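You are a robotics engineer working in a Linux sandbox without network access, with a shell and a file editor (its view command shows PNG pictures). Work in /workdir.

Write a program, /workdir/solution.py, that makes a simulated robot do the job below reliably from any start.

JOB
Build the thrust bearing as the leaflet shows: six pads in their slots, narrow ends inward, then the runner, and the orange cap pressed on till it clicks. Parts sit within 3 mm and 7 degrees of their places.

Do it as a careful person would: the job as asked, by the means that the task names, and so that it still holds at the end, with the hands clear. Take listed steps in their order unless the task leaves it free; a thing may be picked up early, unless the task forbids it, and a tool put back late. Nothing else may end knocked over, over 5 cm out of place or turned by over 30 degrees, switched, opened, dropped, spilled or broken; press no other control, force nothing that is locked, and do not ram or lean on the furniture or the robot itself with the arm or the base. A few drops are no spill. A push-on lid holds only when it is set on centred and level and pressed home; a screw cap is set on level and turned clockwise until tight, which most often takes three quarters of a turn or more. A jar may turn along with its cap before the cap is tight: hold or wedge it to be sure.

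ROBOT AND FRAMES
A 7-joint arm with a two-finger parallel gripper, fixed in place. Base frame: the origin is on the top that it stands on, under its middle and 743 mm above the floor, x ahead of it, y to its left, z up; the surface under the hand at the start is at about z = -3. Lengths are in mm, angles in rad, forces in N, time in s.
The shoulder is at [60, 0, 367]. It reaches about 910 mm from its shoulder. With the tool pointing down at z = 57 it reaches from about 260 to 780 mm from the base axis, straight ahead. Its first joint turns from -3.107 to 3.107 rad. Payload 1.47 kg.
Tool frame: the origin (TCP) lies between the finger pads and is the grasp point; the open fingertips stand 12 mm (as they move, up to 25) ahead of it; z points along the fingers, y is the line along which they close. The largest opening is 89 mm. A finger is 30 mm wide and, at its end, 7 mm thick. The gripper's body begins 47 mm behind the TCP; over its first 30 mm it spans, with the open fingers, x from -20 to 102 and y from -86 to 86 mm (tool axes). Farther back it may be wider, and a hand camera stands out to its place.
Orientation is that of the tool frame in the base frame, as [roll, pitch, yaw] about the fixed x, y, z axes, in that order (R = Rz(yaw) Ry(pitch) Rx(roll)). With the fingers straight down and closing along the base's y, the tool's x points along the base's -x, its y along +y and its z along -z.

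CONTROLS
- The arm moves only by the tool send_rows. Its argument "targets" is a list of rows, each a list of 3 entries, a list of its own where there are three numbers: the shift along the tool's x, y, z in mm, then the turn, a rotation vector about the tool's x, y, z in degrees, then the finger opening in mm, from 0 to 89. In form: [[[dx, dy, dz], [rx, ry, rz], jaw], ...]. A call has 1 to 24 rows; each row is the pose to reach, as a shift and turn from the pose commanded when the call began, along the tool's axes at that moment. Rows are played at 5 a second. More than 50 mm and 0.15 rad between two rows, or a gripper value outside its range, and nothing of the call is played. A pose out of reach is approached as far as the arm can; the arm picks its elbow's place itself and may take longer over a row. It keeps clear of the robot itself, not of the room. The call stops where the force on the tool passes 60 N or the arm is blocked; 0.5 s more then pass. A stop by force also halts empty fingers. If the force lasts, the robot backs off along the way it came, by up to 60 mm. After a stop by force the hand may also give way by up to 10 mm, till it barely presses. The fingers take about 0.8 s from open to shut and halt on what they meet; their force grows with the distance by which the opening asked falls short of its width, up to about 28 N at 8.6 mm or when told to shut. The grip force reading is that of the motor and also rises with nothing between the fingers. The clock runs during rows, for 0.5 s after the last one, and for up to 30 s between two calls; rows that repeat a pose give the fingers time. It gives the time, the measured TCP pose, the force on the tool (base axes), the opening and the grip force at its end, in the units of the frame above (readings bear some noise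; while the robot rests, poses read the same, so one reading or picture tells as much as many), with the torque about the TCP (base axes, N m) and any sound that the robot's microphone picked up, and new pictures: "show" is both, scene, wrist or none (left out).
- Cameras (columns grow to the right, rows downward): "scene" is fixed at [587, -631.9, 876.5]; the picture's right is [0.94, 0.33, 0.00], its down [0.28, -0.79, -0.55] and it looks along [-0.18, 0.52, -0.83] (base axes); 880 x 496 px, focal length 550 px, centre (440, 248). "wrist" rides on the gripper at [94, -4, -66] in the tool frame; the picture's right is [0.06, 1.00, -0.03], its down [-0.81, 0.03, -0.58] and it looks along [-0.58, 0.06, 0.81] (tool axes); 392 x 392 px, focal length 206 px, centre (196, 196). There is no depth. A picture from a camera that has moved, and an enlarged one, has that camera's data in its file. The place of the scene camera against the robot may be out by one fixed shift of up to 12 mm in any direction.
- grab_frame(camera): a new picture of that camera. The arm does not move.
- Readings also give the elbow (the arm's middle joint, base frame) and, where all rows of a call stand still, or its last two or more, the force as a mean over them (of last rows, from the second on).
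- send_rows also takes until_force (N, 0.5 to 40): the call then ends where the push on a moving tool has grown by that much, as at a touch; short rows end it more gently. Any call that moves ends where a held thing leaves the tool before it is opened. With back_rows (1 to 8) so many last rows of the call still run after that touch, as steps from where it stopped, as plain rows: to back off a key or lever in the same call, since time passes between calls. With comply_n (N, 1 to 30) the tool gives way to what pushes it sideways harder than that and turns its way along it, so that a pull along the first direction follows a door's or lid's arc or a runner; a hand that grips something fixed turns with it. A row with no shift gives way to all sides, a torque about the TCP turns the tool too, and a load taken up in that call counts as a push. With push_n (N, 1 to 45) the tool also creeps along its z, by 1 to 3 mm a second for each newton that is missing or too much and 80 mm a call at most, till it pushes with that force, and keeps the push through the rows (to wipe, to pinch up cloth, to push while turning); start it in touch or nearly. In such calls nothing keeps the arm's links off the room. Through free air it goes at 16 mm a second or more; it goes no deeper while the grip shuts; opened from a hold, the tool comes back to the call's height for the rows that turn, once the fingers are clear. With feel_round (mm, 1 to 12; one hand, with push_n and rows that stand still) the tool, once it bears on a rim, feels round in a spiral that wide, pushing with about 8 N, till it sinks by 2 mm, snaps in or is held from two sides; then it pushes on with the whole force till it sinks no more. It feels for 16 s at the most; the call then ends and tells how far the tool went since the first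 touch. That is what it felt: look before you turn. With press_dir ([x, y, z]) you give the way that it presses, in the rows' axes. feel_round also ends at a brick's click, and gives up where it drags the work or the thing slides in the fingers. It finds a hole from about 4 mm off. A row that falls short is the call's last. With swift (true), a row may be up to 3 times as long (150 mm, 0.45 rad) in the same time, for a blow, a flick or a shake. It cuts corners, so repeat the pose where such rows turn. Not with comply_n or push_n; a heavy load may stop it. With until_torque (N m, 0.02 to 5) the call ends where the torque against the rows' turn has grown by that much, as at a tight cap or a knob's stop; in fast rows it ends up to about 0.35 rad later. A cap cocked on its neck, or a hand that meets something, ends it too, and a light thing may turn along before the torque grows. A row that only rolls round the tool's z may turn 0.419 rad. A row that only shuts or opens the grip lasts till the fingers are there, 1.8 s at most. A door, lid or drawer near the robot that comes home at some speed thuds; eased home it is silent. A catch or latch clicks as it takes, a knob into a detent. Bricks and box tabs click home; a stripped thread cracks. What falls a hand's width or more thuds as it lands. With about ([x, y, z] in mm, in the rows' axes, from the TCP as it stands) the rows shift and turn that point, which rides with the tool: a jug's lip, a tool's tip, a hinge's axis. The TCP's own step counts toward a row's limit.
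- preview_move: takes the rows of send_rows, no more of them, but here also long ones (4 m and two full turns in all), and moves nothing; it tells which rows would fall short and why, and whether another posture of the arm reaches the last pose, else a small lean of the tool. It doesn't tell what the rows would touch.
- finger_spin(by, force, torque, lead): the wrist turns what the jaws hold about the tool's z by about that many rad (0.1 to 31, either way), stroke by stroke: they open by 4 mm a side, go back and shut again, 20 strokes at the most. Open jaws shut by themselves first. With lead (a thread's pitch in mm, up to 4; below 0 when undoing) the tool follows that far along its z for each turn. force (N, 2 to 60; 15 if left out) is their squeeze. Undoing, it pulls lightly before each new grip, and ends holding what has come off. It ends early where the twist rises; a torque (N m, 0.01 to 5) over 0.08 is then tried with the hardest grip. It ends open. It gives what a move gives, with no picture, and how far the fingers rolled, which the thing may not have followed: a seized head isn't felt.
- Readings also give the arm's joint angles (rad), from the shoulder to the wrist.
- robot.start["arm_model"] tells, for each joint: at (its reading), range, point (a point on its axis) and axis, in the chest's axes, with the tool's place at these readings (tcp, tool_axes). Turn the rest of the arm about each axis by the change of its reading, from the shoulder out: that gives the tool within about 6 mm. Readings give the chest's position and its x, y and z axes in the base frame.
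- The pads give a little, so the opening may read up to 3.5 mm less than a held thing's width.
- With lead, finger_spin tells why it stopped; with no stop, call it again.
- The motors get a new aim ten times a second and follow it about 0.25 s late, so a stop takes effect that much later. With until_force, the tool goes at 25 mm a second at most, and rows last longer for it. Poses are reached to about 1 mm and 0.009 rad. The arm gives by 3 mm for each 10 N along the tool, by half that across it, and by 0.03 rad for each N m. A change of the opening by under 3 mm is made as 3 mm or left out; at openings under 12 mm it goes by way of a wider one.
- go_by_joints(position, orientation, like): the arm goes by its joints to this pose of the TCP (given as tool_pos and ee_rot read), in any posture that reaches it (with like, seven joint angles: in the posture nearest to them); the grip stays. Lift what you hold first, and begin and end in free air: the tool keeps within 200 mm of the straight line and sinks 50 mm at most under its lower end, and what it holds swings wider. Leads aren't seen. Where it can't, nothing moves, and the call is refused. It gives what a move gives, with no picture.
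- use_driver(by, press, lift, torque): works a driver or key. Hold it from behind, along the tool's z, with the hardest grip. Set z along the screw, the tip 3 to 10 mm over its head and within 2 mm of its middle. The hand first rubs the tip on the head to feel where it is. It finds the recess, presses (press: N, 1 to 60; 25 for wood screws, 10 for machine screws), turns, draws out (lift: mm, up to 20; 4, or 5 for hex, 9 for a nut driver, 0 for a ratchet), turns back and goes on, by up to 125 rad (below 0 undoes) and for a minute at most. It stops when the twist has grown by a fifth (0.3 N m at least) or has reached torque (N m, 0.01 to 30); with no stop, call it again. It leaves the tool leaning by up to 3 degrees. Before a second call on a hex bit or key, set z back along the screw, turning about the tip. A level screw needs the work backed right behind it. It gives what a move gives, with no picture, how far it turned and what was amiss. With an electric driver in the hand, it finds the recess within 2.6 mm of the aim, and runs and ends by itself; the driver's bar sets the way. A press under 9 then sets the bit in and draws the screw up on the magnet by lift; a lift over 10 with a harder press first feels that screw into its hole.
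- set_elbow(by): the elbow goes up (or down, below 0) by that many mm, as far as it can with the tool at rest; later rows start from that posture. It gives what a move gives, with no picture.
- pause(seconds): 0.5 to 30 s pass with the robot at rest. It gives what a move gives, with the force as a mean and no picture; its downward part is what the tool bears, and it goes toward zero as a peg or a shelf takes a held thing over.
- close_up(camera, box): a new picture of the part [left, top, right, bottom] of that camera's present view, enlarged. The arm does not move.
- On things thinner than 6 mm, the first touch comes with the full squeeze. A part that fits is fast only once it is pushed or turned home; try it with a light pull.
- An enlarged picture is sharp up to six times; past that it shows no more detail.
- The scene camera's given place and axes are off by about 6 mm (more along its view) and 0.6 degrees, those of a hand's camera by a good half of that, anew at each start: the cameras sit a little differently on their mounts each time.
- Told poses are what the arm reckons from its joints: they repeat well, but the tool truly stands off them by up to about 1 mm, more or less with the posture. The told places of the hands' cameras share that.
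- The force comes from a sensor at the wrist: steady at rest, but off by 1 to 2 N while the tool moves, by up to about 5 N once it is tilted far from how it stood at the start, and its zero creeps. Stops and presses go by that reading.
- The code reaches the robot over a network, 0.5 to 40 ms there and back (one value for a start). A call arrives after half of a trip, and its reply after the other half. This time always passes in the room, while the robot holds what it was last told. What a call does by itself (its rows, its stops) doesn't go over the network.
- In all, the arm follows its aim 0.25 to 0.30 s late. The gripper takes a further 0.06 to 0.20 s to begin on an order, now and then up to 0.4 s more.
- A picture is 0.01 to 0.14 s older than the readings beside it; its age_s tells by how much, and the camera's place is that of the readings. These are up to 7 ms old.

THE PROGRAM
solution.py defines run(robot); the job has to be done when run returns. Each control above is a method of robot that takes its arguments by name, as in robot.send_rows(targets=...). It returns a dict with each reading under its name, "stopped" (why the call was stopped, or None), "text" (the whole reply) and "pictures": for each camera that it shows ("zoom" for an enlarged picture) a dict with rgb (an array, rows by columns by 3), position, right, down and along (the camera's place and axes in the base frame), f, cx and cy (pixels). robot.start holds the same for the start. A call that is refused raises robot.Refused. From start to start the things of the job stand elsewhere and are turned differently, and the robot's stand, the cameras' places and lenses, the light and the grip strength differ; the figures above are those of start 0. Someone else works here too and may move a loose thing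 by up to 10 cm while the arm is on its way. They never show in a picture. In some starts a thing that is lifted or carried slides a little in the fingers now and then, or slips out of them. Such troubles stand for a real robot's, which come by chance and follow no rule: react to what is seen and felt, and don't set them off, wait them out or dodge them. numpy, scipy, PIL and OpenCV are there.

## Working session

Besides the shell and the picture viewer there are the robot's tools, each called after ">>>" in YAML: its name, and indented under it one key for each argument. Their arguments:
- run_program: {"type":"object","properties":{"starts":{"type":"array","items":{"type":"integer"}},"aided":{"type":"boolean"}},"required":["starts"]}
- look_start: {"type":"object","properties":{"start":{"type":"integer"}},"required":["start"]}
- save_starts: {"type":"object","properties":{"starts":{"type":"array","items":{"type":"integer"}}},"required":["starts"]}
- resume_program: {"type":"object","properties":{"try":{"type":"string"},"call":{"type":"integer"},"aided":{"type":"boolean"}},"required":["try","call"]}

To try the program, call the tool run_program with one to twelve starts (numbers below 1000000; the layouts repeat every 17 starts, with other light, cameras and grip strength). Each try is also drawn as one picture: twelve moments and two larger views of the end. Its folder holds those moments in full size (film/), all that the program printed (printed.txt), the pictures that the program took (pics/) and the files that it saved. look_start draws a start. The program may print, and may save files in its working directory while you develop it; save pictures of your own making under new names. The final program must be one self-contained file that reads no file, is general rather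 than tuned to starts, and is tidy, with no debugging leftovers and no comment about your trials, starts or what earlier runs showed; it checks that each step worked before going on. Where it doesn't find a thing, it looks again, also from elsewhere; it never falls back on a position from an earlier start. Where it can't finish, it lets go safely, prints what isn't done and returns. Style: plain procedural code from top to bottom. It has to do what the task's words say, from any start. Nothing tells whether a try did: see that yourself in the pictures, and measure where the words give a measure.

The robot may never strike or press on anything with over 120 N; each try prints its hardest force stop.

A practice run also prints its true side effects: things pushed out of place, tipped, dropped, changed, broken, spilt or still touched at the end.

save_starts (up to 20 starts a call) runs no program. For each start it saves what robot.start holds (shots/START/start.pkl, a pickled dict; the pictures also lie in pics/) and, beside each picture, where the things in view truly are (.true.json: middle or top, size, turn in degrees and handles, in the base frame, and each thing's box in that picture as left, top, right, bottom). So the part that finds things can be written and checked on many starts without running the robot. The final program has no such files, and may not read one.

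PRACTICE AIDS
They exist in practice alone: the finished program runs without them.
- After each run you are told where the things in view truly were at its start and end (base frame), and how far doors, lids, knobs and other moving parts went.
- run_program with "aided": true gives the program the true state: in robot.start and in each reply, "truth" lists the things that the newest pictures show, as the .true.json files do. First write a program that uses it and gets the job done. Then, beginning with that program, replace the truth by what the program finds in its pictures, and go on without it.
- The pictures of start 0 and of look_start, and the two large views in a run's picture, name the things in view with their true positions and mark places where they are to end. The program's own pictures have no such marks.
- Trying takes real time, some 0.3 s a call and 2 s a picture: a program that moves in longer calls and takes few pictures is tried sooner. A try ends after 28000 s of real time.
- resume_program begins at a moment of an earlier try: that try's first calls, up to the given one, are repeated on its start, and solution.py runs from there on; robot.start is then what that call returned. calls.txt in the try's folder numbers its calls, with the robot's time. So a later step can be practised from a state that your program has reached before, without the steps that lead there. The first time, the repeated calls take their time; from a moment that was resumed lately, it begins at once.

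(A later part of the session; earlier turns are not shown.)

```bash
cd /workdir; cut -c1-190 runs/016_start8/log.txt | grep -v '^\[[0-9]* [0-9]*s\]  refit True' | head -130
```

```text
[4 13s] spot_carrier True [ 424.0 -188.0]
[20 40s] calibrate True [ -2.6  -1.1 -10.1] [ 416.9 -187.2   21.4] yaw5 tilt0 1.0
[31 55s] map 5 [395.1 697.0] leaf mid [636.7 -95.7] -51 board [ 490.0 -394.0   -7.0] yaw129 tilt0 3396
[37 66s]  locate [272.0 -88.0  16.0] 3 -> [268.1 -90.1  20.8] yaw160 tilt0 0.79 1.1s
[43 74s]  locate [326.0  -6.0   8.0] 3 -> [325.2  -7.1  12.2] yaw27 tilt0 0.9 0.5s
[70 94s]  locate [338.0  82.0  16.0] 3 -> [339.6  85.6   4.9] yaw151 tilt0 0.9 0.8s
[70 94s]  locate [ 418.0 -326.0   16.0] 3 -> [ 420.8 -326.2    7.8] yaw44 tilt90 0.9 0.8s
[70 94s]  locate [ 518.0 -322.0   16.0] 3 -> [ 516.2 -321.9   15.7] yaw129 tilt0 0.87 0.8s
[70 94s]  locate [ 468.0 -364.0   16.0] 3 -> [ 465.8 -363.7   16.0] yaw129 tilt0 0.91 0.9s
[70 94s]  locate [ 610.0 -352.0   16.0] 3 -> [ 612.7 -351.2    5.1] yaw-10 tilt46 0.91 0.9s
[70 94s]  locate [ 520.0 -434.0   16.0] 3 -> [ 519.8 -429.3   15.8] yaw-51 tilt0 0.87 0.9s
[76 110s]  locate [ 416.9 -187.2   45.4] 3 -> [ 416.8 -187.4   45.4] yaw5 tilt0 0.86 1.3s
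[76 110s] find_carrier 3 [ 416.7 -187.3   21.4] yaw5 tilt0
[76 110s] survey missing [0, 0, 0]
[76 110s] PLAN pad [ 465.7 -363.6   13.4] yaw129 tilt0 w42 cost0.9 lean0/0 camx1.0 -> SEAT 7.2s
[87 135s]  pick True jaw 0.0 F26.8
[89 137s]  held True 0.89 1 d[-0.3  0.2  0.3] r[-0.1  0.0 -0.2] jaw 0.0
[90 137s]  carrier True 0.93 720 d[-0.0  0.1 -0.0] r[-0.0 -0.0 -0.0]
[92 140s]  held True 0.9 1 d[-0.2 -0.1 -0.1] r[ 0.0 -0.0  0.1] jaw 0.0
[93 140s]  carrier True 0.74 536 d[ 0.1 -0.1  0.0] r[ 0.0  0.0 -0.0]
[95 144s]  lower 0.1 d[ 0.5 -0.1  0.1] r[ 0.0 -0.2  0.3] [-0.1, 0.1, 0.5] True
[99 148s]  carrier True 0.86 968 d[ 0.2  0.0 -0.0] r[0.0 0.0 0.0]
[99 148s]  seat True pad d[0.4 0.1 0.4] r[-0.0 -0.0 -0.1] 0.86
[99 148s] PLAN pad [ 519.9 -429.4   13.2] yaw-51 tilt0 w42 cost0.9 lean0/0 camx-1.0 -> SEAT 4.4s
[110 168s]  pick True jaw 0.0 F27.5
[112 170s]  held True 0.92 1 d[-0.3 -0.3  0.3] r[-0.2  0.1  0.1] jaw 0.0
[113 170s]  carrier True 0.82 1242 d[ 0.1  0.1 -0.0] r[ 0.0  0.0 -0.1]
[115 174s]  held True 0.75 1 d[-0.1  0.2 -0.6] r[ 0.0 -0.3 -0.0] jaw 0.0
[116 174s]  carrier True 0.82 1009 d[ 0.0 -0.0  0.0] r[ 0.0  0.0 -0.0]
[118 177s]  lower 0.3 d[0.4 0.1 0.3] r[ 0.1 -0.1  0.0] [-0.2, -0.1, 0.5] True
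[122 182s]  carrier True 0.73 1230 d[-0.2  0.1  0.0] r[ 0.0  0.0 -0.0]
[122 182s]  seat True pad d[0.2 0.0 0.6] r[-0.0 -0.4 -0.2] 0.79
[122 182s] PLAN pad [ 516.1 -321.8   13.1] yaw129 tilt0 w42 cost0.9 lean0/0 camx1.0 -> SEAT 2.7s
[133 199s]  pick True jaw 0.0 F27.4
[135 205s]  held True 0.91 1 d[-0.9 -0.2  0.0] r[-0.6  0.2  0.4] jaw 0.0
[136 205s]  carrier True 0.83 843 d[ 0.2 -0.1  0.0] r[ 0.0 -0.0  0.1]
[138 209s]  held True 0.91 1 d[ 0.3 -0.2 -0.3] r[ 0.3 -0.1  0.3] jaw 0.0
[139 209s]  carrier True 0.8 650 d[0.1 0.0 0.0] r[-0.0  0.0 -0.0]
[141 212s]  lower 0.1 d[ 0.3 -0.8  0.1] r[ 0.0 -0.1 -0.0] [-0.2, 0.1, 0.8] True
[145 217s]  carrier True 0.8 1150 d[-0.3 -0.2 -0.0] r[-0.0 -0.0  0.0]
[145 217s]  seat True pad d[ 0.3 -0.5  0.2] r[-0.1  0.2  0.2] 0.89
[145 217s] PLAN pad [339.5  85.6   2.3] yaw151 tilt0 w42 cost1.0 lean0/0 camx1.0 -> SEAT 2.2s
[156 238s]  pick True jaw 0.0 F27.2
[158 240s]  held True 0.9 1 d[-0.4 -0.1  0.6] r[-0.5  0.1 -0.4] jaw 0.0
[159 240s]  carrier True 0.81 1140 d[ 0.3 -0.1  0.0] r[0.0 0.0 0.1]
[161 244s]  held True 0.9 1 d[ 0.2  0.3 -0.1] r[-0.3  0.0 -0.3] jaw 0.0
[162 244s]  carrier True 0.79 514 d[ 0.1 -0.0  0.0] r[ 0.0  0.0 -0.0]
[164 248s]  lower 0.1 d[0.3 0.3 0.1] r[0.6 0.2 0.0] [0.0, -0.5, 0.3] True
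[168 252s]  carrier True 0.81 1459 d[-0.2 -0.0  0.0] r[0.0 0.0 0.0]
[168 252s]  seat True pad d[0.1 0.4 0.3] r[-0.2  0.2 -0.7] 0.87
[168 252s] PLAN pad [ 610.9 -350.8    3.2] yaw-10 tilt46 w42 cost5.5 lean1/45 camx0.7 -> [ 286.0 -326.0    2.1] yaw-120 tilt0 1.4s
[179 272s]  pick True jaw 0.0 F27.8
[182 276s]  held True 0.91 1 d[ 0.7 -0.9 -0.9] r[ 0.1 -2.0 -1.0] jaw 0.0
[184 281s]  held True 0.91 1 d[ 0.2 -0.2 -0.3] r[ 0.0 -0.4 -0.2] jaw 0.0
[186 284s]  lower 2.0 d[0.8 0.2 2.0] r[ 0.1 -0.0 -0.2] [-0.1, -0.1, -0.3] True
[196 295s]  locate [ 286.9 -325.6    6.7] 3 -> [ 286.9 -325.5    4.8] yaw-120 tilt0 0.9 0.7s
[196 295s] PLAN pad [ 286.8 -325.6    2.2] yaw-120 tilt0 w42 cost1.0 lean0/0 camx-1.0 -> SEAT 2.8s
[207 314s]  pick True jaw 0.0 F27.9
[209 317s]  held True 0.91 1 d[-0.4  0.2  0.3] r[-0.1  0.3 -0.6] jaw 0.0
[210 317s]  carrier True 0.73 1651 d[0.3 0.0 0.0] r[ 0.0 -0.0 -0.1]
[212 321s]  held True 0.76 1 d[0.2 0.2 0.1] r[-0.0 -0.1  0.1] jaw 0.0
[213 321s]  carrier True 0.8 1339 d[ 0.0 -0.0  0.0] r[ 0.0 -0.0  0.0]
[215 325s]  lower None d[ 0.4 -0.2 -0.4] r[ 0.0  0.0 -0.0] [-0.5, 1.9, 7.5] False
[216 327s]  locate [ 417.3 -187.6   45.4] 0 -> [ 0.0  0.0 23.9] yaw0 tilt0 0.0 0.0s
[219 334s] spot_carrier True [ 420.0 -192.0]
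[219 334s]  locate [ 420.0 -192.0   45.4] 0 -> [ 0.0  0.0 23.9] yaw0 tilt0 0.0 0.0s
[221 334s] spot_carrier True [ 420.0 -192.0]
[221 334s]  locate [ 420.0 -192.0   45.4] 0 -> [ 0.0  0.0 23.9] yaw0 tilt0 0.0 0.0s
[221 334s] find_carrier 0 [ 420.0 -192.0   21.4] yaw4 tilt0
[223 337s]  held True 0.93 1 d[-0.1  0.1 -0.6] r[-0.1  0.2 -0.1] jaw 0.0
[225 341s]  held True 0.92 1 d[ 0.3 -0.0 -0.0] r[0.0 0.1 0.0] jaw 0.0
[227 344s]  lower 0.3 d[0.4 0.5 0.3] r[0.2 0.1 0.1] [0.0, 0.2, 0.7] True
[236 354s]  locate [ 286.4 -325.6    4.9] 3 -> [ 286.4 -325.7    4.8] yaw90 tilt0 0.94 0.9s
[236 354s] PLAN pad [ 286.4 -325.6    2.2] yaw90 tilt0 w42 cost1.1 lean0/0 camx1.0 -> SEAT 3.7s
[247 374s]  pick True jaw 0.0 F28.1
[249 376s]  held True 0.89 1 d[-0.2 -0.0 -0.1] r[-0.1  0.2  0.1] jaw 0.0
[250 376s]  carrier False 0.33 1208 d[0.0 0.0 0.0] r[0.0 0.0 0.0]
[250 376s]  lower None d[ 0.4 -0.5 86.8] r[ 0.2 -0.1 -0.1] [-0.2, -0.1, -0.6] False
[257 383s]  locate [ 420.0 -192.0   45.4] 3 -> [ 417.1 -187.2   45.7] yaw4 tilt0 0.74 1.8s
[257 383s] find_carrier 3 [ 417.1 -187.1   21.4] yaw4 tilt0
[259 389s]  held True 0.9 1 d[ 0.3 -0.1  0.8] r[0.1 4.0 0.1] jaw 0.0
[260 389s]  carrier True 0.82 1190 d[-0.4 -0.3 -0.0] r[ 0.0  0.0 -0.2]
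[262 393s]  held True 0.92 1 d[ 0.2 -0.0 -0.1] r[ 0.0  0.3 -0.1] jaw 0.0
[263 393s]  carrier True 0.74 654 d[ 0.1 -0.1  0.0] r[ 0.0 -0.0  0.3]
[265 396s]  lower 0.3 d[0.2 0.5 0.3] r[ 0.0 -0.1  0.0] [0.0, -0.5, 0.4] True
[269 401s]  carrier True 0.79 1522 d[ 0.0 -0.1 -0.0] r[ 0.0 -0.0 -0.1]
[269 401s]  seat True pad d[0.0 0.3 0.2] r[-0.2  0.1  0.3] 0.92
[269 401s] PLAN pad [ 422.7 -328.0    7.9] yaw44 tilt90 w28 cost7.3 lean41/55 camx-0.0 -> [ 286.0 -326.0    2.1] yaw30 tilt0 0.4s
[281 420s]  pick True jaw -0.2 F28.1
[284 430s]  held True 0.94 1 d[ 0.1 -0.5  0.2] r[-0.2  0.2 -0.2] jaw -0.2
[286 435s]  held True 0.94 1 d[-0.2  0.4  0.2] r[0.3 0.3 0.3] jaw -0.2
[288 438s]  lower 0.2 d[0.7 0.5 0.2] r[-0.3 -0.0 -0.0] [0.3, 0.7, 0.7] True
[298 450s]  locate [ 286.6 -325.7    4.8] 3 -> [ 286.7 -326.1    4.8] yaw30 tilt0 0.9 1.0s
[298 450s] PLAN pad [ 286.8 -326.0    2.2] yaw30 tilt0 w42 cost1.0 lean0/0 camx1.0 -> SEAT 3.0s
[309 471s]  pick True jaw 0.0 F28.0
[311 474s]  held True 0.89 1 d[-0.0  0.0 -0.1] r[ 0.1  0.2 -0.4] jaw 0.0
[312 474s]  carrier True 0.81 1242 d[ 0.1  0.4 -0.0] r[0.0 0.0 0.2]
[314 478s]  held True 0.9 1 d[0.3 0.1 0.0] r[0.1 0.0 0.2] jaw 0.0
[315 478s]  carrier True 0.8 678 d[-0.0  0.1  0.0] r[ 0.0 -0.0 -0.1]
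[317 481s]  lower 0.2 d[ 0.6 -0.7  0.2] r[ 0.3  0.2 -0.1] [-0.2, 0.2, 1.0] True
[321 486s]  carrier True 0.77 1645 d[-0.0  0.4  0.0] r[ 0.0 -0.0 -0.1]
[321 486s]  seat True pad d[ 0.5 -0.3  0.4] r[-0.1  0.3  0.3] 0.77
[327 495s]  locate [ 416.9 -186.8   45.4] 3 -> [ 417.2 -187.4   45.8] yaw64 tilt0 0.74 2.7s
[327 495s] find_carrier 3 [ 417.3 -187.3   21.4] yaw64 tilt0
[327 495s]  seat True pad d[0.0 0.1 0.4] r[ 0.1 -0.3  0.1] 0.74
[327 495s]  seat True pad d[0.1 0.3 0.3] r[ 0.0  0.1 -0.7] 0.77
[327 495s]  seat True pad d[ 0.2 -0.0  0.3] r[-0.1 -0.3 -0.0] 0.69
[327 495s]  seat True pad d[ 0.2 -0.2  0.4] r[ 0.2 -0.1 -0.1] 0.76
[327 495s]  seat True pad d[ 0.0 -0.4  0.3] r[-0.2 -0.0  0.1] 0.8
[327 495s]  seat True pad d[ 0.0 -0.1  0.3] r[ 0.2 -0.1  0.2] 0.75
[327 495s] PLAN None 4.0s
[333 507s]  locate [ 417.3 -187.3   45.4] 3 -> [ 417.1 -187.4   45.7] yaw124 tilt0 0.7 2.4s
[333 507s] find_carrier 3 [ 417.0 -187.4   21.4] yaw124 tilt0
[333 507s]  seat True pad d[ 0.3 -0.1  0.4] r[0.2 0.4 0.0] 0.73
[333 507s]  seat True pad d[ 0.1 -0.2  0.3] r[-0.1  0.4 -0.1] 0.74
[333 507s]  seat True pad d[ 0.2 -0.1  0.4] r[-0.1 -0.1 -0.1] 0.75
[333 507s]  seat True pad d[0.3 0.4 0.4] r[-0.0  0.2 -0.7] 0.66
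[333 507s]  seat True pad d[0.2 0.0 0.2] r[-0.6  0.5 -0.0] 0.68
[333 507s]  seat True pad d[0.1 0.4 0.3] r[0.2 0.5 0.0] 0.76
[344 520s] map 10 [516.1 696.1] leaf mid [636.7 -95.7] -51 board [ 492.0 -396.0   -7.0] yaw129 tilt0 2586
[350 529s]  locate [272.0 -92.0  16.0] 3 -> [268.0 -90.0  20.7] yaw-89 tilt0 0.8 1.2s
[356 539s]  locate [324.0  -4.0   8.0] 3 -> [325.2  -7.2  12.2] yaw22 tilt0 0.88 0.5s
[362 551s]  locate [ 417.0 -187.4   45.4] 3 -> [ 417.1 -187.3   45.7] yaw-56 tilt0 0.73 2.6s
[362 551s] find_carrier 3 [ 417.2 -187.3   21.4] yaw-56 tilt0
[362 551s] survey missing [0, 0, 0]
[362 551s] PLAN None 3.4s
[368 562s]  locate [ 417.2 -187.3   45.4] 3 -> [ 417.2 -187.2   45.7] yaw64 tilt0 0.73 2.2s
[368 562s] find_carrier 3 [ 417.1 -187.2   21.4] yaw64 tilt0
[368 562s]  seat True pad d[0.2 0.3 0.3] r[ 0.1 -0.1  0.1] 0.79
[368 562s]  seat True pad d[0.1 0.3 0.4] r[-0.3  0.5 -0.8] 0.68
```

```bash
cd /workdir && cat > dev/lg.sh <<'E'
#!/bin/bash
# condensed log: drops the routine lines
cut -c1-${3:-170} runs/$1/log.txt | grep -vE '\]  (refit True|held True 0\.[789]|carrier True 0\.[6789]|seat True|pick True)' | sed -n "${2:-1,80}p"
E
chmod +x dev/lg.sh; dev/lg.sh 016_start2 1,125
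```

```text
[4 13s] spot_carrier True [456.0 224.0]
[20 40s] calibrate True [ 0.9  4.3 -3.4] [451.5 226.7  19.0] yaw0 tilt0 0.999
[31 55s] map 5 [489.2 697.1] leaf mid [413.0 528.0] -1 board [274.0 228.0  -9.4] yaw177 tilt0 4362
[37 65s]  locate [652.0 236.0  13.6] 3 -> [652.7 238.1  17.5] yaw9 tilt0 0.63 1.1s
[43 72s]  locate [748.0 244.0   5.6] 3 -> [750.0 244.6   3.8] yaw23 tilt26 0.89 0.5s
[65 88s]  locate [316.0 226.0  13.6] 3 -> [316.3 227.2  13.6] yaw-3 tilt0 0.88 0.9s
[65 88s]  locate [334.0 354.0  13.6] 3 -> [334.0 356.2   2.2] yaw153 tilt0 0.87 0.8s
[65 88s]  locate [272.0 228.0  13.6] 3 -> [268.7 227.8  12.1] yaw-73 tilt39 0.88 0.8s
[65 88s]  locate [260.0 132.0  13.6] 3 -> [260.0 136.5  12.7] yaw-130 tilt0 0.88 0.8s
[65 88s]  locate [200.0 290.0  13.6] 3 -> [203.1 288.6  13.0] yaw4 tilt3 0.89 0.8s
[65 88s]  locate [156.0 144.0  13.6] 1 -> [159.6 144.0   6.4] yaw38 tilt90 0.87 0.3s
[71 99s]  locate [451.5 226.7  42.9] 3 -> [451.7 226.5  43.3] yaw120 tilt0 0.76 1.0s
[71 99s] find_carrier 3 [451.8 226.4  19.0] yaw120 tilt0
[71 99s] survey missing [0, 0, 0]
[71 99s] PLAN pad [316.5 227.2  11.0] yaw-3 tilt0 w42 cost0.9 lean0/0 camx1.0 -> SEAT 5.5s
[86 126s] STOP send_rows stopped in row 15: the held thing left the tool; the commanded pose is now the measured on [504.4, 226.4, 61.2]
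[86 130s]  lower None d[-0.6 -0.2 15.5] r[ 0.3 -0.0 -0.1] [0.2, 0.1, 0.1] True
[98 149s] map 10 [489.1 695.7] leaf mid [413.0 528.0] -1 board [276.0 228.0  -9.4] yaw177 tilt0 4155
[104 164s]  locate [274.0 422.0  13.6] 3 -> [259.6 437.1  13.3] yaw88 tilt42 0.36 0.8s
[119 174s]  locate [250.0 422.0  13.6] 3 -> [264.9 431.5  22.1] yaw86 tilt43 0.34 0.8s
[119 174s]  locate [226.0 422.0  13.6] 3 -> [234.2 412.6   4.5] yaw8 tilt90 0.28 0.8s
[119 174s]  locate [274.0 422.0  13.6] 3 -> [260.0 431.5  21.7] yaw94 tilt44 0.35 0.8s
[119 174s]  locate [314.0 420.0  13.6] 3 -> [328.1 409.1   6.3] yaw-1 tilt89 0.28 0.8s
[125 184s]  locate [451.5 226.3  42.9] 3 -> [451.5 226.7  43.2] yaw-120 tilt0 0.73 1.0s
[125 184s] find_carrier 3 [451.4 226.6  19.0] yaw-120 tilt0
[131 190s]  locate [451.4 226.6  19.0] 3 -> [436.2 240.2  53.4] yaw32 tilt93 0.27 1.0s
[131 190s]  locate [425.4 226.6  19.0] 3 -> [410.0 214.0   8.3] yaw-161 tilt3 0.31 0.9s
[131 190s]  locate [451.4 200.6  19.0] 3 -> [457.6 186.1  12.3] yaw-82 tilt7 0.25 0.9s
[131 190s]  locate [451.4 252.6  19.0] 3 -> [443.6 266.8  17.1] yaw95 tilt43 0.28 0.8s
[131 190s]  locate [477.4 226.6  19.0] 3 -> [492.8 226.4  21.8] yaw-1 tilt1 0.62 0.8s
[131 190s] survey missing [0, 0, 0]
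[131 190s] PLAN pad [333.8 356.2  -0.4] yaw153 tilt0 w42 cost1.1 lean0/0 camx1.0 -> SEAT 9.9s
[150 231s]  lower None d[ 0.7  0.2 -0.1] r[-0.1  0.0 -0.4] [-0.3, -3.1, 8.2] False
[151 233s]  locate [451.3 226.6  42.9] 0 -> [ 0.0  0.0 23.9] yaw0 tilt0 0.0 0.0s
[154 239s] spot_carrier True [456.0 224.0]
[154 239s]  locate [456.0 224.0  42.9] 0 -> [ 0.0  0.0 23.9] yaw0 tilt0 0.0 0.0s
[156 240s] spot_carrier True [456.0 224.0]
[156 240s]  locate [456.0 224.0  42.9] 0 -> [ 0.0  0.0 23.9] yaw0 tilt0 0.0 0.0s
[156 240s] find_carrier 0 [456.0 224.0  19.0] yaw-120 tilt0
[162 250s]  lower -0.0 d[ 0.6 -0.5 -0.0] r[ 0.1 -0.0  0.1] [-0.1, 0.1, 0.6] True
[171 264s]  locate [560.5 -12.4   2.3] 3 -> [560.5 -12.7   2.3] yaw-30 tilt0 0.82 0.9s
[171 264s] PLAN pad [560.7 -12.8  -0.3] yaw-30 tilt0 w42 cost0.9 lean0/0 camx1.0 -> SEAT 4.6s
[185 294s]  carrier False 0.28 737 d[0.0 0.0 0.0] r[0.0 0.0 0.0]
[185 294s]  lower None d[ 1.1 -0.5 86.3] r[-0.1  0.8  1.4] [-0.1, 0.0, -0.6] False
[186 294s]  locate [456.0 224.0  42.9] 0 -> [ 0.0  0.0 23.9] yaw0 tilt0 0.0 0.0s
[188 302s] spot_carrier True [456.0 224.0]
[188 302s]  locate [456.0 224.0  42.9] 0 -> [ 0.0  0.0 23.9] yaw0 tilt0 0.0 0.0s
[190 302s] spot_carrier True [456.0 224.0]
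[190 302s]  locate [456.0 224.0  42.9] 0 -> [ 0.0  0.0 23.9] yaw0 tilt0 0.0 0.0s
[190 302s] find_carrier 0 [456.0 224.0  19.0] yaw-120 tilt0
[196 313s]  lower -0.4 d[ 0.2  0.3 -0.4] r[-0.1  0.2 -0.1] [-0.1, 0.4, 0.6] True
[205 323s]  locate [560.0 -11.7   2.0] 3 -> [560.5 -12.2   2.2] yaw-30 tilt1 0.87 0.8s
[205 323s] PLAN pad [560.6 -12.3  -0.4] yaw-30 tilt1 w42 cost0.9 lean1/0 camx-1.0 -> SEAT 7.6s
[219 350s]  carrier False 0.32 1235 d[0.0 0.0 0.0] r[0.0 0.0 0.0]
[219 350s]  lower None d[-0.7  0.5 87.5] r[-0.1 -0.2 -0.3] [0.1, 0.4, -0.7] False
[220 351s]  locate [456.0 224.0  42.9] 0 -> [ 0.0  0.0 23.9] yaw0 tilt0 0.0 0.0s
[222 354s] spot_carrier True [456.0 224.0]
[222 354s]  locate [456.0 224.0  42.9] 0 -> [ 0.0  0.0 23.9] yaw0 tilt0 0.0 0.0s
[224 355s] spot_carrier True [456.0 224.0]
[224 355s]  locate [456.0 224.0  42.9] 0 -> [ 0.0  0.0 23.9] yaw0 tilt0 0.0 0.0s
[224 355s] find_carrier 0 [456.0 224.0  19.0] yaw-120 tilt0
[230 366s]  lower -0.1 d[ 0.9  0.1 -0.1] r[-0.0  0.3  0.1] [0.2, 0.1, 0.4] True
[239 380s]  locate [560.9 -12.0   2.2] 3 -> [561.1 -12.3   2.5] yaw150 tilt0 0.89 0.8s
[239 380s] PLAN pad [561.0 -12.2  -0.1] yaw150 tilt0 w42 cost0.9 lean0/0 camx1.0 -> SEAT 4.0s
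[253 402s]  carrier False 0.25 740 d[0.0 0.0 0.0] r[0.0 0.0 0.0]
[253 402s]  lower None d[-0.2 -0.1 86.8] r[-0.1 -0.2  0.6] [0.0, 0.0, -0.8] False
[254 403s]  locate [456.0 224.0  42.9] 0 -> [ 0.0  0.0 23.9] yaw0 tilt0 0.0 0.0s
[256 408s] spot_carrier True [456.0 224.0]
[256 408s]  locate [456.0 224.0  42.9] 0 -> [ 0.0  0.0 23.9] yaw0 tilt0 0.0 0.0s
[258 408s] spot_carrier True [456.0 224.0]
[258 408s]  locate [456.0 224.0  42.9] 0 -> [ 0.0  0.0 23.9] yaw0 tilt0 0.0 0.0s
[258 408s] find_carrier 0 [456.0 224.0  19.0] yaw-120 tilt0
[264 419s]  lower -0.0 d[ 0.9  0.2 -0.0] r[-0.0  0.1  0.0] [-0.2, 0.1, 0.6] True
[273 433s]  locate [560.7 -11.8   2.3] 3 -> [560.7 -11.9   2.7] yaw-30 tilt0 0.83 0.9s
[273 433s] PLAN pad [560.8 -12.0   0.1] yaw-30 tilt0 w42 cost0.9 lean0/0 camx-1.0 -> SEAT 4.2s
[287 456s]  carrier False 0.32 1240 d[0.0 0.0 0.0] r[0.0 0.0 0.0]
[287 456s]  lower None d[ 0.0 -0.2 87.2] r[0.0 0.2 0.3] [0.0, 0.1, -1.0] False
[288 457s]  locate [456.0 224.0  42.9] 0 -> [ 0.0  0.0 23.9] yaw0 tilt0 0.0 0.0s
[290 461s] spot_carrier True [456.0 224.0]
[290 461s]  locate [456.0 224.0  42.9] 0 -> [ 0.0  0.0 23.9] yaw0 tilt0 0.0 0.0s
[292 462s] spot_carrier True [456.0 224.0]
[292 462s]  locate [456.0 224.0  42.9] 0 -> [ 0.0  0.0 23.9] yaw0 tilt0 0.0 0.0s
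[292 462s] find_carrier 0 [456.0 224.0  19.0] yaw-120 tilt0
[298 472s]  lower -0.0 d[ 0.7  0.4 -0.0] r[-0.4  0.0  0.1] [0.0, 0.3, 0.2] True
[307 486s]  locate [560.9 -11.8   2.3] 3 -> [561.4 -11.9   2.4] yaw150 tilt0 0.87 1.0s
[307 486s] PLAN pad [561.3 -11.9  -0.2] yaw150 tilt0 w42 cost0.9 lean0/0 camx-1.0 -> SEAT 5.0s
[318 509s] STOP send_rows stopped in row 4: the held thing left the tool; the commanded pose is now the measured one [551.7, -5.6, 94.5]
[320 514s]  held False 0.74 0 d[0.0 0.0 0.0] r[0.0 0.0 0.0] jaw -11.2
[320 514s]  lower None d[-0.2 -0.1 86.9] r[-0.3  0.0 -0.2] [-0.2, 0.0, 0.0] False
[332 534s] map 12 [502.8 694.3] leaf mid [413.0 528.0] -1 board [274.0 230.0  -9.4] yaw177 tilt0 4080
[338 548s]  locate [524.0  10.0  13.6] 3 -> [527.3   8.2   4.9] yaw-92 tilt90 0.88 0.7s
[344 559s]  locate [456.0 224.0  42.9] 3 -> [451.7 226.5  43.1] yaw-120 tilt0 0.76 1.1s
[344 559s] find_carrier 3 [451.7 226.5  19.0] yaw-120 tilt0
[344 559s] survey missing [0, 0, 0]
[344 559s] PLAN pad [203.4 288.6  10.4] yaw4 tilt3 w42 cost0.9 lean3/0 camx-1.0 -> SEAT 5.8s
[363 597s]  lower 0.2 d[0.3 0.5 0.2] r[ 0.0 -0.1 -0.0] [-0.2, -0.1, 0.4] True
[367 602s] PLAN pad [259.9 136.4  10.1] yaw-130 tilt0 w42 cost1.6 lean10/10 camx1.0 -> SEAT 4.5s
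[380 627s]  held True 0.26 60 d[7.7 0.0 0.9] r[ 1.3 20.9 -0.0] jaw -0.5
[382 632s]  lower None d[-0.8  0.4 22.2] r[-1.7  0.6  0.1] [0.1, 0.3, 0.2] True
[394 648s] map 12 [502.7 694.3] leaf mid [413.0 528.0] -1 board [274.0 230.0  -9.4] yaw177 tilt0 4305
[400 663s]  locate [380.0 422.0  13.6] 3 -> [388.2 431.6  10.7] yaw-99 tilt82 0.48 0.7s
[415 677s]  locate [326.0 422.0  13.6] 3 -> [331.0 437.0   2.3] yaw30 tilt20 0.35 0.8s
[415 677s]  locate [380.0 422.0  13.6] 3 -> [390.5 434.8   6.0] yaw-104 tilt87 0.4 0.8s
[415 677s]  locate [268.0 422.0  13.6] 3 -> [269.5 433.5  21.1] yaw-78 tilt45 0.37 0.8s
[415 677s]  locate [244.0 422.0  13.6] 3 -> [258.0 437.0   3.4] yaw-69 tilt85 0.36 0.8s
[421 688s]  locate [451.7 226.8  42.9] 3 -> [451.5 226.8  43.2] yaw-120 tilt0 0.64 1.5s
[421 688s] find_carrier 3 [451.6 226.7  19.0] yaw-120 tilt0
[427 695s]  locate [451.6 226.7  19.0] 3 -> [459.4 232.6  52.8] yaw98 tilt91 0.31 0.9s
[427 695s]  locate [425.6 226.7  19.0] 3 -> [412.1 241.1   9.0] yaw41 tilt26 0.29 0.9s
[427 695s]  locate [451.6 200.7  19.0] 3 -> [435.5 187.7  22.3] yaw-121 tilt19 0.3 0.9s
[427 695s]  locate [451.6 252.7  19.0] 3 -> [463.8 266.6  10.3] yaw70 tilt11 0.34 0.9s
[427 695s]  locate [477.6 226.7  19.0] 3 -> [491.9 240.7  19.6] yaw-68 tilt41 0.26 0.9s
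[427 695s]  locate [425.6 200.7  19.0] 3 -> [430.9 190.7  22.2] yaw-123 tilt0 0.64 0.9s
[427 695s] survey missing [0, 0, 0]
[427 695s] PLAN pad [267.4 226.7  10.1] yaw-73 tilt39 w28 cost4.7 lean23/55 camx-0.0 -> SEAT 10.6s
[447 744s]  lower None d[0.5 0.2 0.0] r[ 0.7  0.1 -0.0] [-0.2, 0.0, 9.7] False
[454 754s]  locate [451.4 226.9  42.9] 2 -> [451.1 226.6  42.9] yaw120 tilt0 0.69 0.9s
[454 754s] find_carrier 2 [451.1 226.6  19.0] yaw120 tilt0
[463 765s]  lower None d[ 0.6  0.0 -0.9] r[ 0.1 -0.4  0.0] [0.5, 0.1, 4.5] False
[471 778s]  locate [451.6 226.9  42.9] 3 -> [451.6 226.6  43.1] yaw-0 tilt0 0.69 1.7s
[471 778s] find_carrier 3 [451.6 226.6  19.0] yaw-0 tilt0
[471 778s]  travel FAILED [409.8 239.5 140.6] yaw-94 tilt127 [465.1 254.4 146.1] yaw69 tilt180
[471 778s]  lower None d[55.3 14.9 92.4] r[ 11.4  72.5 145.8] [0.5, -0.2, -1.0] False
[479 793s]  lower 2.5 d[ 0.5 -0.3  2.5] r[ 0.1 -0.0  0.2] [-0.9, 0.9, -0.3] True
[489 806s]  locate [650.5 -12.1   4.8] 3 -> [650.7 -11.1   2.7] yaw-90 tilt0 0.86 0.9s
```

```bash
cd /workdir && dev/lg.sh 016_start2 126,215 150; sed -n 378,384p runs/016_start2/calls.txt | cut -c1-300
```

```text
[489 806s] PLAN pad [650.7 -11.2   0.1] yaw-90 tilt0 w42 cost1.0 lean0/0 camx-1.0 -> SEAT 3.4s
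[508 838s]  lower None d[0.5 0.3 0.2] r[0.0 0.0 0.2] [0.4, 0.0, 7.3] False
[509 840s]  locate [451.5 226.6  42.9] 0 -> [ 0.0  0.0 23.9] yaw0 tilt0 0.0 0.0s
[512 846s] spot_carrier True [456.0 224.0]
[512 846s]  locate [456.0 224.0  42.9] 0 -> [ 0.0  0.0 23.9] yaw0 tilt0 0.0 0.0s
[514 847s] spot_carrier True [456.0 228.0]
[514 847s]  locate [456.0 228.0  42.9] 0 -> [ 0.0  0.0 23.9] yaw0 tilt0 0.0 0.0s
[514 847s] find_carrier 0 [456.0 228.0  19.0] yaw-0 tilt0
[520 858s]  lower 0.2 d[-0.1  0.3  0.2] r[-0.0  0.1  0.2] [0.2, 0.0, 0.7] True
[529 869s]  locate [650.0 -11.8   2.5] 3 -> [650.0 -12.1   2.7] yaw120 tilt0 0.91 0.8s
[529 869s] PLAN pad [649.9 -12.0   0.1] yaw120 tilt0 w42 cost1.0 lean0/0 camx1.0 -> SEAT 3.1s
[543 890s]  carrier False 0.3 1104 d[0.0 0.0 0.0] r[0.0 0.0 0.0]
[543 890s]  lower None d[ 1.8 -1.7 86.4] r[0.5 0.3 1.0] [0.3, 0.0, -0.9] False
[548 897s]  locate [456.0 228.0  42.9] 2 -> [451.7 226.8  43.5] yaw120 tilt0 0.69 1.1s
[548 897s] find_carrier 2 [451.7 226.7  19.0] yaw120 tilt0
[556 908s]  lower 0.7 d[0.3 0.1 0.7] r[ 0.0 -0.2 -0.1] [-0.1, -0.2, 0.7] True
[560 912s] PLAN pad [162.1 143.6   6.5] yaw38 tilt90 w42 cost3.0 lean35/35 camx0.6 -> [650.0 -12.0   4.8] yaw-90 tilt90 6.4s
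[578 949s]  lower 0.3 d[-0.0 -0.4  0.3] r[ 0.3 -0.2  0.1] [0.3, 0.6, 1.4] True
[588 965s]  locate [650.0  -9.7   5.0] 3 -> [649.9  -9.8   4.6] yaw145 tilt90 0.91 0.8s
[588 965s] PLAN pad [649.9 -12.4   4.7] yaw145 tilt90 w42 cost4.3 lean50/40 camx0.8 -> SEAT 0.8s
[592 970s]  refit False 0.44 d[0.0 0.0 0.0] r[0.0 0.0 0.0]
[594 972s]  pick False jaw 7.5 F0.0
[601 983s]  locate [649.9  -9.8   4.6] 3 -> [650.1 -10.2   4.4] yaw122 tilt90 0.86 0.8s
[601 983s] PLAN pad [650.1 -12.8   4.6] yaw122 tilt90 w42 cost6.3 lean50/40 camx0.8 -> SEAT 1.4s
[622 1017s]  lower 0.5 d[-0.3  0.1  0.5] r[0.0 0.2 0.4] [0.5, -0.2, 0.8] True
[626 1022s] PLAN pad [529.5   6.7   4.8] yaw-92 tilt90 w23 cost4.9 lean25/64 camx0.4 -> [560.0 -12.0  11.7] yaw-96 tilt90 0.4s
[644 1052s]  lower 0.6 d[-0.0 -0.0  0.6] r[-0.2  0.1 -0.1] [0.4, 0.1, 0.2] True
[654 1064s]  locate [562.5 -12.2  12.3] 3 -> [562.2  -9.6   5.7] yaw-94 tilt90 0.86 0.8s
[654 1064s] PLAN pad [559.6  -9.6   5.8] yaw-94 tilt90 w28 cost7.1 lean42/55 camx-0.0 -> [560.0 -12.0  -0.3] yaw-150 tilt0 0.4s
[672 1094s]  lower -0.4 d[ 0.3  1.0 -0.4] r[ 0.1 -0.2 -0.3] [-0.5, 0.2, -0.5] True
[682 1107s]  locate [560.4 -11.0   1.9] 3 -> [560.5  -9.5   3.0] yaw-151 tilt1 0.89 0.8s
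[682 1107s] PLAN pad [560.4  -9.6   0.4] yaw-151 tilt1 w42 cost1.0 lean1/0 camx-1.0 -> SEAT 2.1s
[701 1136s]  lower -0.0 d[ 0.2  0.1 -0.0] r[-0.3 -0.3 -0.2] [0.1, -0.3, 0.7] True
[705 1140s]  carrier True 0.59 1774 d[ 0.1 -0.1  0.0] r[ 0.0 -0.0  0.0]
[711 1146s]  locate [451.2 227.0  42.9] 3 -> [451.5 226.8  43.3] yaw120 tilt0 0.65 2.4s
[711 1146s] find_carrier 3 [451.5 226.8  19.0] yaw120 tilt0
[711 1146s] PLAN runner [652.8 238.0   0.9] yaw9 tilt0 w37 cost0.4 lean0/0 camx-0.3 -> SEAT 0.1s
[730 1173s]  lower -0.1 d[ 0.3  0.1 -0.1] r[-0.2 -0.1 -0.1] [0.3, -0.1, -4.8] True
[734 1178s]  carrier False 0.32 2243 d[0.0 0.0 0.0] r[0.0 0.0 0.0]
[740 1187s]  locate [451.6 226.7  42.9] 3 -> [451.5 226.7  43.7] yaw60 tilt0 0.34 2.5s
[742 1191s] spot_carrier True [456.0 224.0]
[748 1197s]  locate [456.0 224.0  42.9] 3 -> [451.2 226.5  43.3] yaw-60 tilt0 0.33 2.6s
[750 1204s] spot_carrier True [456.0 224.0]
[756 1214s]  locate [456.0 224.0  42.9] 3 -> [450.5 227.7  43.4] yaw-180 tilt1 0.23 2.6s
[756 1214s] find_carrier 0 [456.0 224.0  19.0] yaw120 tilt0
[762 1226s]  locate [456.0 224.0  42.9] 3 -> [450.5 227.6  43.5] yaw-120 tilt0 0.23 2.5s
[764 1230s] spot_carrier True [456.0 224.0]
[770 1240s]  locate [456.0 224.0  42.9] 3 -> [450.5 227.7  43.4] yaw60 tilt0 0.23 2.5s
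[772 1248s] spot_carrier True [456.0 224.0]
[778 1254s]  locate [456.0 224.0  42.9] 3 -> [450.9 226.3  43.2] yaw60 tilt1 0.27 2.5s
[778 1254s] find_carrier 0 [456.0 224.0  19.0] yaw120 tilt0
[779 1254s]  carrier False 0.21 1999 d[0.0 0.0 0.0] r[0.0 0.0 0.0]
[785 1265s]  locate [456.0 224.0  42.9] 3 -> [451.5 226.9  43.5] yaw-120 tilt0 0.36 2.2s
[787 1269s] spot_carrier True [456.0 224.0]
[793 1279s]  locate [456.0 224.0  42.9] 3 -> [450.5 227.7  43.4] yaw44 tilt1 0.25 2.2s
[795 1286s] spot_carrier True [456.0 224.0]
[801 1296s]  locate [456.0 224.0  42.9] 3 -> [451.6 227.0  43.2] yaw-0 tilt0 0.36 2.2s
[801 1296s] find_carrier 0 [456.0 224.0  19.0] yaw120 tilt0
[802 1296s]  carrier False 0.22 1829 d[0.0 0.0 0.0] r[0.0 0.0 0.0]
[808 1308s]  locate [456.0 224.0  42.9] 3 -> [451.7 227.3  43.2] yaw-120 tilt0 0.33 2.0s
[810 1311s] spot_carrier True [456.0 228.0]
[816 1317s]  locate [456.0 228.0  42.9] 3 -> [451.3 226.7  43.0] yaw180 tilt0 0.35 1.9s
[818 1324s] spot_carrier True [456.0 224.0]
[824 1330s]  locate [456.0 224.0  42.9] 3 -> [451.7 226.9  43.3] yaw-120 tilt0 0.35 1.9s
[824 1330s] find_carrier 0 [456.0 224.0  19.0] yaw120 tilt0
[825 1330s]  carrier False 0.22 1728 d[0.0 0.0 0.0] r[0.0 0.0 0.0]
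[831 1341s]  locate [456.0 224.0  42.9] 3 -> [451.6 226.8  43.6] yaw120 tilt0 0.37 1.6s
[833 1344s] spot_carrier True [456.0 224.0]
[839 1354s]  locate [456.0 224.0  42.9] 3 -> [451.5 226.6  43.3] yaw60 tilt0 0.36 1.5s
[841 1361s] spot_carrier True [456.0 224.0]
[847 1370s]  locate [456.0 224.0  42.9] 3 -> [451.7 226.8  42.9] yaw-120 tilt0 0.38 1.6s
[847 1370s] find_carrier 0 [456.0 224.0  19.0] yaw120 tilt0
[848 1370s]  carrier False 0.24 1471 d[0.0 0.0 0.0] r[0.0 0.0 0.0]
[854 1382s]  locate [456.0 224.0  42.9] 3 -> [451.8 227.1  43.2] yaw-0 tilt0 0.37 1.3s
[856 1384s] spot_carrier True [456.0 228.0]
[862 1394s]  locate [456.0 228.0  42.9] 3 -> [451.6 226.8  43.1] yaw-60 tilt0 0.37 1.4s
[864 1401s] spot_carrier True [456.0 224.0]
[870 1411s]  locate [456.0 224.0  42.9] 3 -> [451.8 226.7  43.1] yaw-0 tilt0 0.39 1.4s
[870 1411s] find_carrier 0 [456.0 224.0  19.0] yaw120 tilt0
[871 1411s]  carrier False 0.23 1372 d[0.0 0.0 0.0] r[0.0 0.0 0.0]
[877 1421s]  locate [456.0 224.0  42.9] 3 -> [451.6 226.7  43.7] yaw-120 tilt0 0.41 1.1s
[879 1424s] spot_carrier True [456.0 228.0]
[885 1434s]  locate [456.0 228.0  42.9] 3 -> [451.8 226.6  43.2] yaw-120 tilt0 0.42 1.1s
[887 1440s] spot_carrier True [456.0 224.0]
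[893 1446s]  locate [456.0 224.0  42.9] 3 -> [451.6 226.6  43.5] yaw120 tilt1 0.37 1.1s
[893 1446s] find_carrier 0 [456.0 224.0  19.0] yaw120 tilt0
[894 1446s]  carrier False 0.26 1191 d[0.0 0.0 0.0] r[0.0 0.0 0.0]
[900 1453s]  locate [456.0 224.0  42.9] 3 -> [451.5 226.7  43.6] yaw40 tilt0 0.42 1.0s
[902 1455s] spot_carrier True [456.0 224.0]
[908 1465s]  locate [456.0 224.0  42.9] 3 -> [450.2 227.8  43.5] yaw48 tilt0 0.27 0.9s
378 626.0 s send_rows
379 627.4 s go_by_joints
380 627.4 s close_up
381 627.9 s close_up
382 631.8 s send_rows
383 633.7 s send_rows
384 635.4 s send_rows
```

```bash
cd /workdir && dev/lg.sh 016_start0 1,62 150; ls runs/016_start0/*.pkl runs/016_start8/*.pkl
```

```text
[4 9s] spot_carrier True [ 436.0 -164.0]
[20 32s] calibrate True [-0.1 -0.2  2.6] [ 437.6 -165.8   26.6] yaw12 tilt0 1.049
[31 47s] map 5 [453.0 696.5] leaf mid [709.0   2.6] -48 board [334.0  14.0  -3.2] yaw136 tilt0 3720
[37 56s]  locate [ 660.0 -240.0   20.9] 3 -> [ 665.8 -237.4   24.2] yaw-91 tilt0 0.74 1.3s
[43 66s]  locate [ 566.0 -400.0   12.5] 3 -> [ 568.5 -412.5    5.6] yaw51 tilt0 0.87 0.6s
[65 83s]  locate [332.0 -28.0  20.9] 3 -> [334.8 -25.3  19.3] yaw-95 tilt0 0.89 0.9s
[65 83s]  locate [438.0  14.0  20.9] 3 -> [434.6  16.1  18.8] yaw-142 tilt39 0.86 0.9s
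[65 83s]  locate [372.0  16.0  20.9] 3 -> [371.3  18.7  21.6] yaw-154 tilt90 0.84 0.9s
[65 83s]  locate [226.0 -20.0  20.9] 2 -> [229.8 -21.4  19.5] yaw57 tilt1 0.85 0.6s
[65 83s]  locate [368.0 120.0  20.9] 3 -> [368.2 119.5  19.4] yaw53 tilt1 0.87 0.9s
[65 83s]  locate [280.0  86.0  20.9] 3 -> [282.5  82.3  19.2] yaw-27 tilt0 0.88 0.9s
[71 94s]  locate [ 437.6 -165.8   51.7] 3 -> [ 437.6 -165.6   51.9] yaw12 tilt0 0.78 1.2s
[71 94s] find_carrier 3 [ 437.6 -165.6   26.6] yaw12 tilt0
[71 94s] survey missing [0, 0, 0]
[71 94s] PLAN pad [334.8 -25.5  16.6] yaw-95 tilt0 w42 cost0.9 lean0/0 camx1.0 -> SEAT 12.1s
[76 115s]  refit False 0.19 d[0.0 0.0 0.0] r[0.0 0.0 0.0]
[78 118s]  pick False jaw 8.2 F0.1
[84 123s]  locate [334.6 -25.2  19.6] 3 -> [348.7 -17.6  11.5] yaw-105 tilt91 0.27 0.9s
[95 135s] map 10 [516.9 695.7] leaf mid [709.0   2.6] -48 board [334.0  14.0  -3.2] yaw136 tilt0 3273
[101 145s]  locate [292.0  12.0  20.9] 3 -> [288.0  14.4  18.8] yaw-98 tilt39 0.85 0.8s
[107 158s]  locate [ 437.6 -165.6   51.7] 3 -> [ 437.6 -165.7   51.5] yaw-108 tilt0 0.78 0.9s
[107 158s] find_carrier 3 [ 437.6 -165.7   26.6] yaw-108 tilt0
[107 158s] survey missing [0, 0, 0]
[107 158s] PLAN pad [368.3 119.6  16.7] yaw53 tilt1 w42 cost0.7 lean1/0 camx1.0 -> SEAT 8.9s
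[126 194s]  lower 0.2 d[0.1 0.4 0.2] r[-0.2 -0.3 -0.2] [0.0, 0.0, 0.7] True
[130 198s] PLAN pad [282.6  82.2  16.5] yaw-27 tilt0 w42 cost2.3 lean10/10 camx1.0 -> SEAT 12.3s
[149 236s]  lower -0.0 d[ 0.4 -0.5 -0.0] r[-0.4  0.1 -0.1] [-0.1, -0.6, 0.4] True
[153 240s] PLAN pad [229.8 -21.3  16.8] yaw57 tilt1 w38 cost3.3 lean26/25 camx0.8 -> SEAT 15.4s
[173 283s]  lower -0.1 d[ 0.6 -0.3 -0.1] r[-0.3 -0.1 -0.1] [0.0, 0.1, 0.9] True
[177 288s] PLAN pad [433.0  17.0  16.7] yaw-142 tilt39 w42 cost3.6 lean36/10 camx-1.0 -> SEAT 10.6s
[198 327s]  lower -0.1 d[ 0.5  0.1 -0.1] r[-0.1  0.1 -0.0] [-0.1, -0.2, 0.7] True
[202 331s] PLAN pad [371.1  21.4  21.5] yaw-154 tilt90 w23 cost5.6 lean40/49 camx0.6 -> [ 350.0 -374.0   18.9] yaw-84 tilt90 9.9s
[221 371s]  lower 0.9 d[ 0.7 -0.3  0.9] r[-0.0 -0.4 -0.2] [0.7, -0.1, 0.6] True
[231 388s]  locate [ 348.0 -374.4   19.7] 3 -> [ 347.6 -370.0   12.2] yaw-85 tilt90 0.84 0.8s
[231 388s] PLAN pad [ 350.3 -369.9   12.2] yaw-85 tilt90 w28 cost1.3 lean24/24 camx0.0 -> [ 350.0 -374.0   12.0] yaw-114 tilt90 7.0s
[248 423s]  lower -0.3 d[ 0.5  0.2 -0.3] r[ 0.0 -0.2 -0.1] [-0.3, 0.1, 1.0] True
[257 434s]  locate [ 348.1 -372.6   11.7] 3 -> [ 348.3 -372.3   12.0] yaw-114 tilt90 0.87 0.9s
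[257 434s] PLAN pad [ 350.7 -373.6   12.1] yaw-114 tilt90 w28 cost6.0 lean41/55 camx0.0 -> [ 350.0 -374.0    6.3] yaw-60 tilt0 7.6s
[277 477s]  lower 0.3 d[-0.1 -0.1  0.3] r[ 0.2 -0.1  0.2] [0.3, 0.3, 0.6] True
[287 493s]  locate [ 349.9 -374.0    9.3] 3 -> [ 350.2 -372.8    9.3] yaw-60 tilt1 0.83 0.8s
[287 493s] PLAN pad [ 350.3 -372.9    6.5] yaw-60 tilt1 w42 cost0.8 lean1/0 camx1.0 -> SEAT 2.2s
[306 524s]  lower None d[ 0.7 -0.1  0.2] r[-0.2 -0.1  0.2] [-2.4, 0.3, 8.4] False
[314 537s]  locate [ 437.6 -165.7   51.7] 3 -> [ 437.7 -165.8   51.9] yaw-108 tilt0 0.68 1.8s
[314 537s] find_carrier 3 [ 437.8 -165.7   26.6] yaw-108 tilt0
[322 551s]  lower 0.5 d[ 0.5 -0.4  0.5] r[-0.2 -0.0  0.1] [0.3, 0.1, 0.8] True
[326 556s] PLAN None 7.7s
[337 581s] map 12 [517.0 695.6] leaf mid [709.0   2.6] -48 board [334.0  14.0  -3.2] yaw136 tilt0 3321
[343 594s]  locate [ 660.0 -238.0   20.9] 3 -> [ 665.7 -237.5   24.4] yaw70 tilt0 0.72 1.6s
[349 602s]  locate [ 564.0 -402.0   12.5] 3 -> [ 568.3 -412.3    5.6] yaw-159 tilt0 0.89 0.6s
[355 609s]  locate [292.0  12.0  20.9] 3 -> [287.9  14.5  18.5] yaw-98 tilt39 0.84 0.8s
[361 617s]  locate [ 437.9 -165.7   51.7] 3 -> [ 437.7 -165.9   51.6] yaw-108 tilt0 0.66 2.3s
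[361 617s] find_carrier 3 [ 437.8 -165.9   26.6] yaw-108 tilt0
[361 617s] survey missing [0, 0, 0]
[361 617s] PLAN None 7.5s
[372 636s] map 12 [517.5 695.5] leaf mid [711.0  -1.4] -48 board [334.0  14.0  -3.2] yaw136 tilt0 3228
[378 650s]  locate [ 668.0 -244.0   20.9] 3 -> [ 665.9 -237.7   24.5] yaw-110 tilt0 0.75 1.5s
[384 661s]  locate [ 572.0 -412.0   12.5] 3 -> [ 568.2 -412.5    6.2] yaw-20 tilt0 0.79 0.5s
[390 668s]  locate [294.0  18.0  20.9] 3 -> [288.2  14.5  19.0] yaw-98 tilt38 0.81 0.9s
[396 677s]  locate [ 437.8 -165.9   51.7] 3 -> [ 437.7 -165.9   51.8] yaw-108 tilt0 0.67 2.1s
[396 677s] find_carrier 3 [ 437.8 -165.9   26.6] yaw-108 tilt0
[396 677s] survey missing [0, 0, 0]
[396 677s] PLAN None 7.9s
runs/016_start0/d031_map.pkl
runs/016_start0/d095_map.pkl
runs/016_start0/d202_plan.pkl
runs/016_start0/d231_plan.pkl
runs/016_start0/d257_plan.pkl
runs/016_start0/d326_plan.pkl
runs/016_start0/d337_map.pkl
runs/016_start0/d361_plan.pkl
runs/016_start0/d372_map.pkl
runs/016_start0/d396_plan.pkl
runs/016_start0/d407_map.pkl
runs/016_start0/d431_plan.pkl
runs/016_start0/d442_map.pkl
runs/016_start0/d466_plan.pkl
runs/016_start8/d031_map.pkl
runs/016_start8/d168_plan.pkl
runs/016_start8/d269_plan.pkl
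runs/016_start8/d327_plan.pkl
runs/016_start8/d344_map.pkl
runs/016_start8/d362_plan.pkl
runs/016_start8/d379_map.pkl
runs/016_start8/d397_plan.pkl
runs/016_start8/d414_map.pkl
runs/016_start8/d432_plan.pkl
runs/016_start8/d449_map.pkl
runs/016_start8/d467_plan.pkl
```

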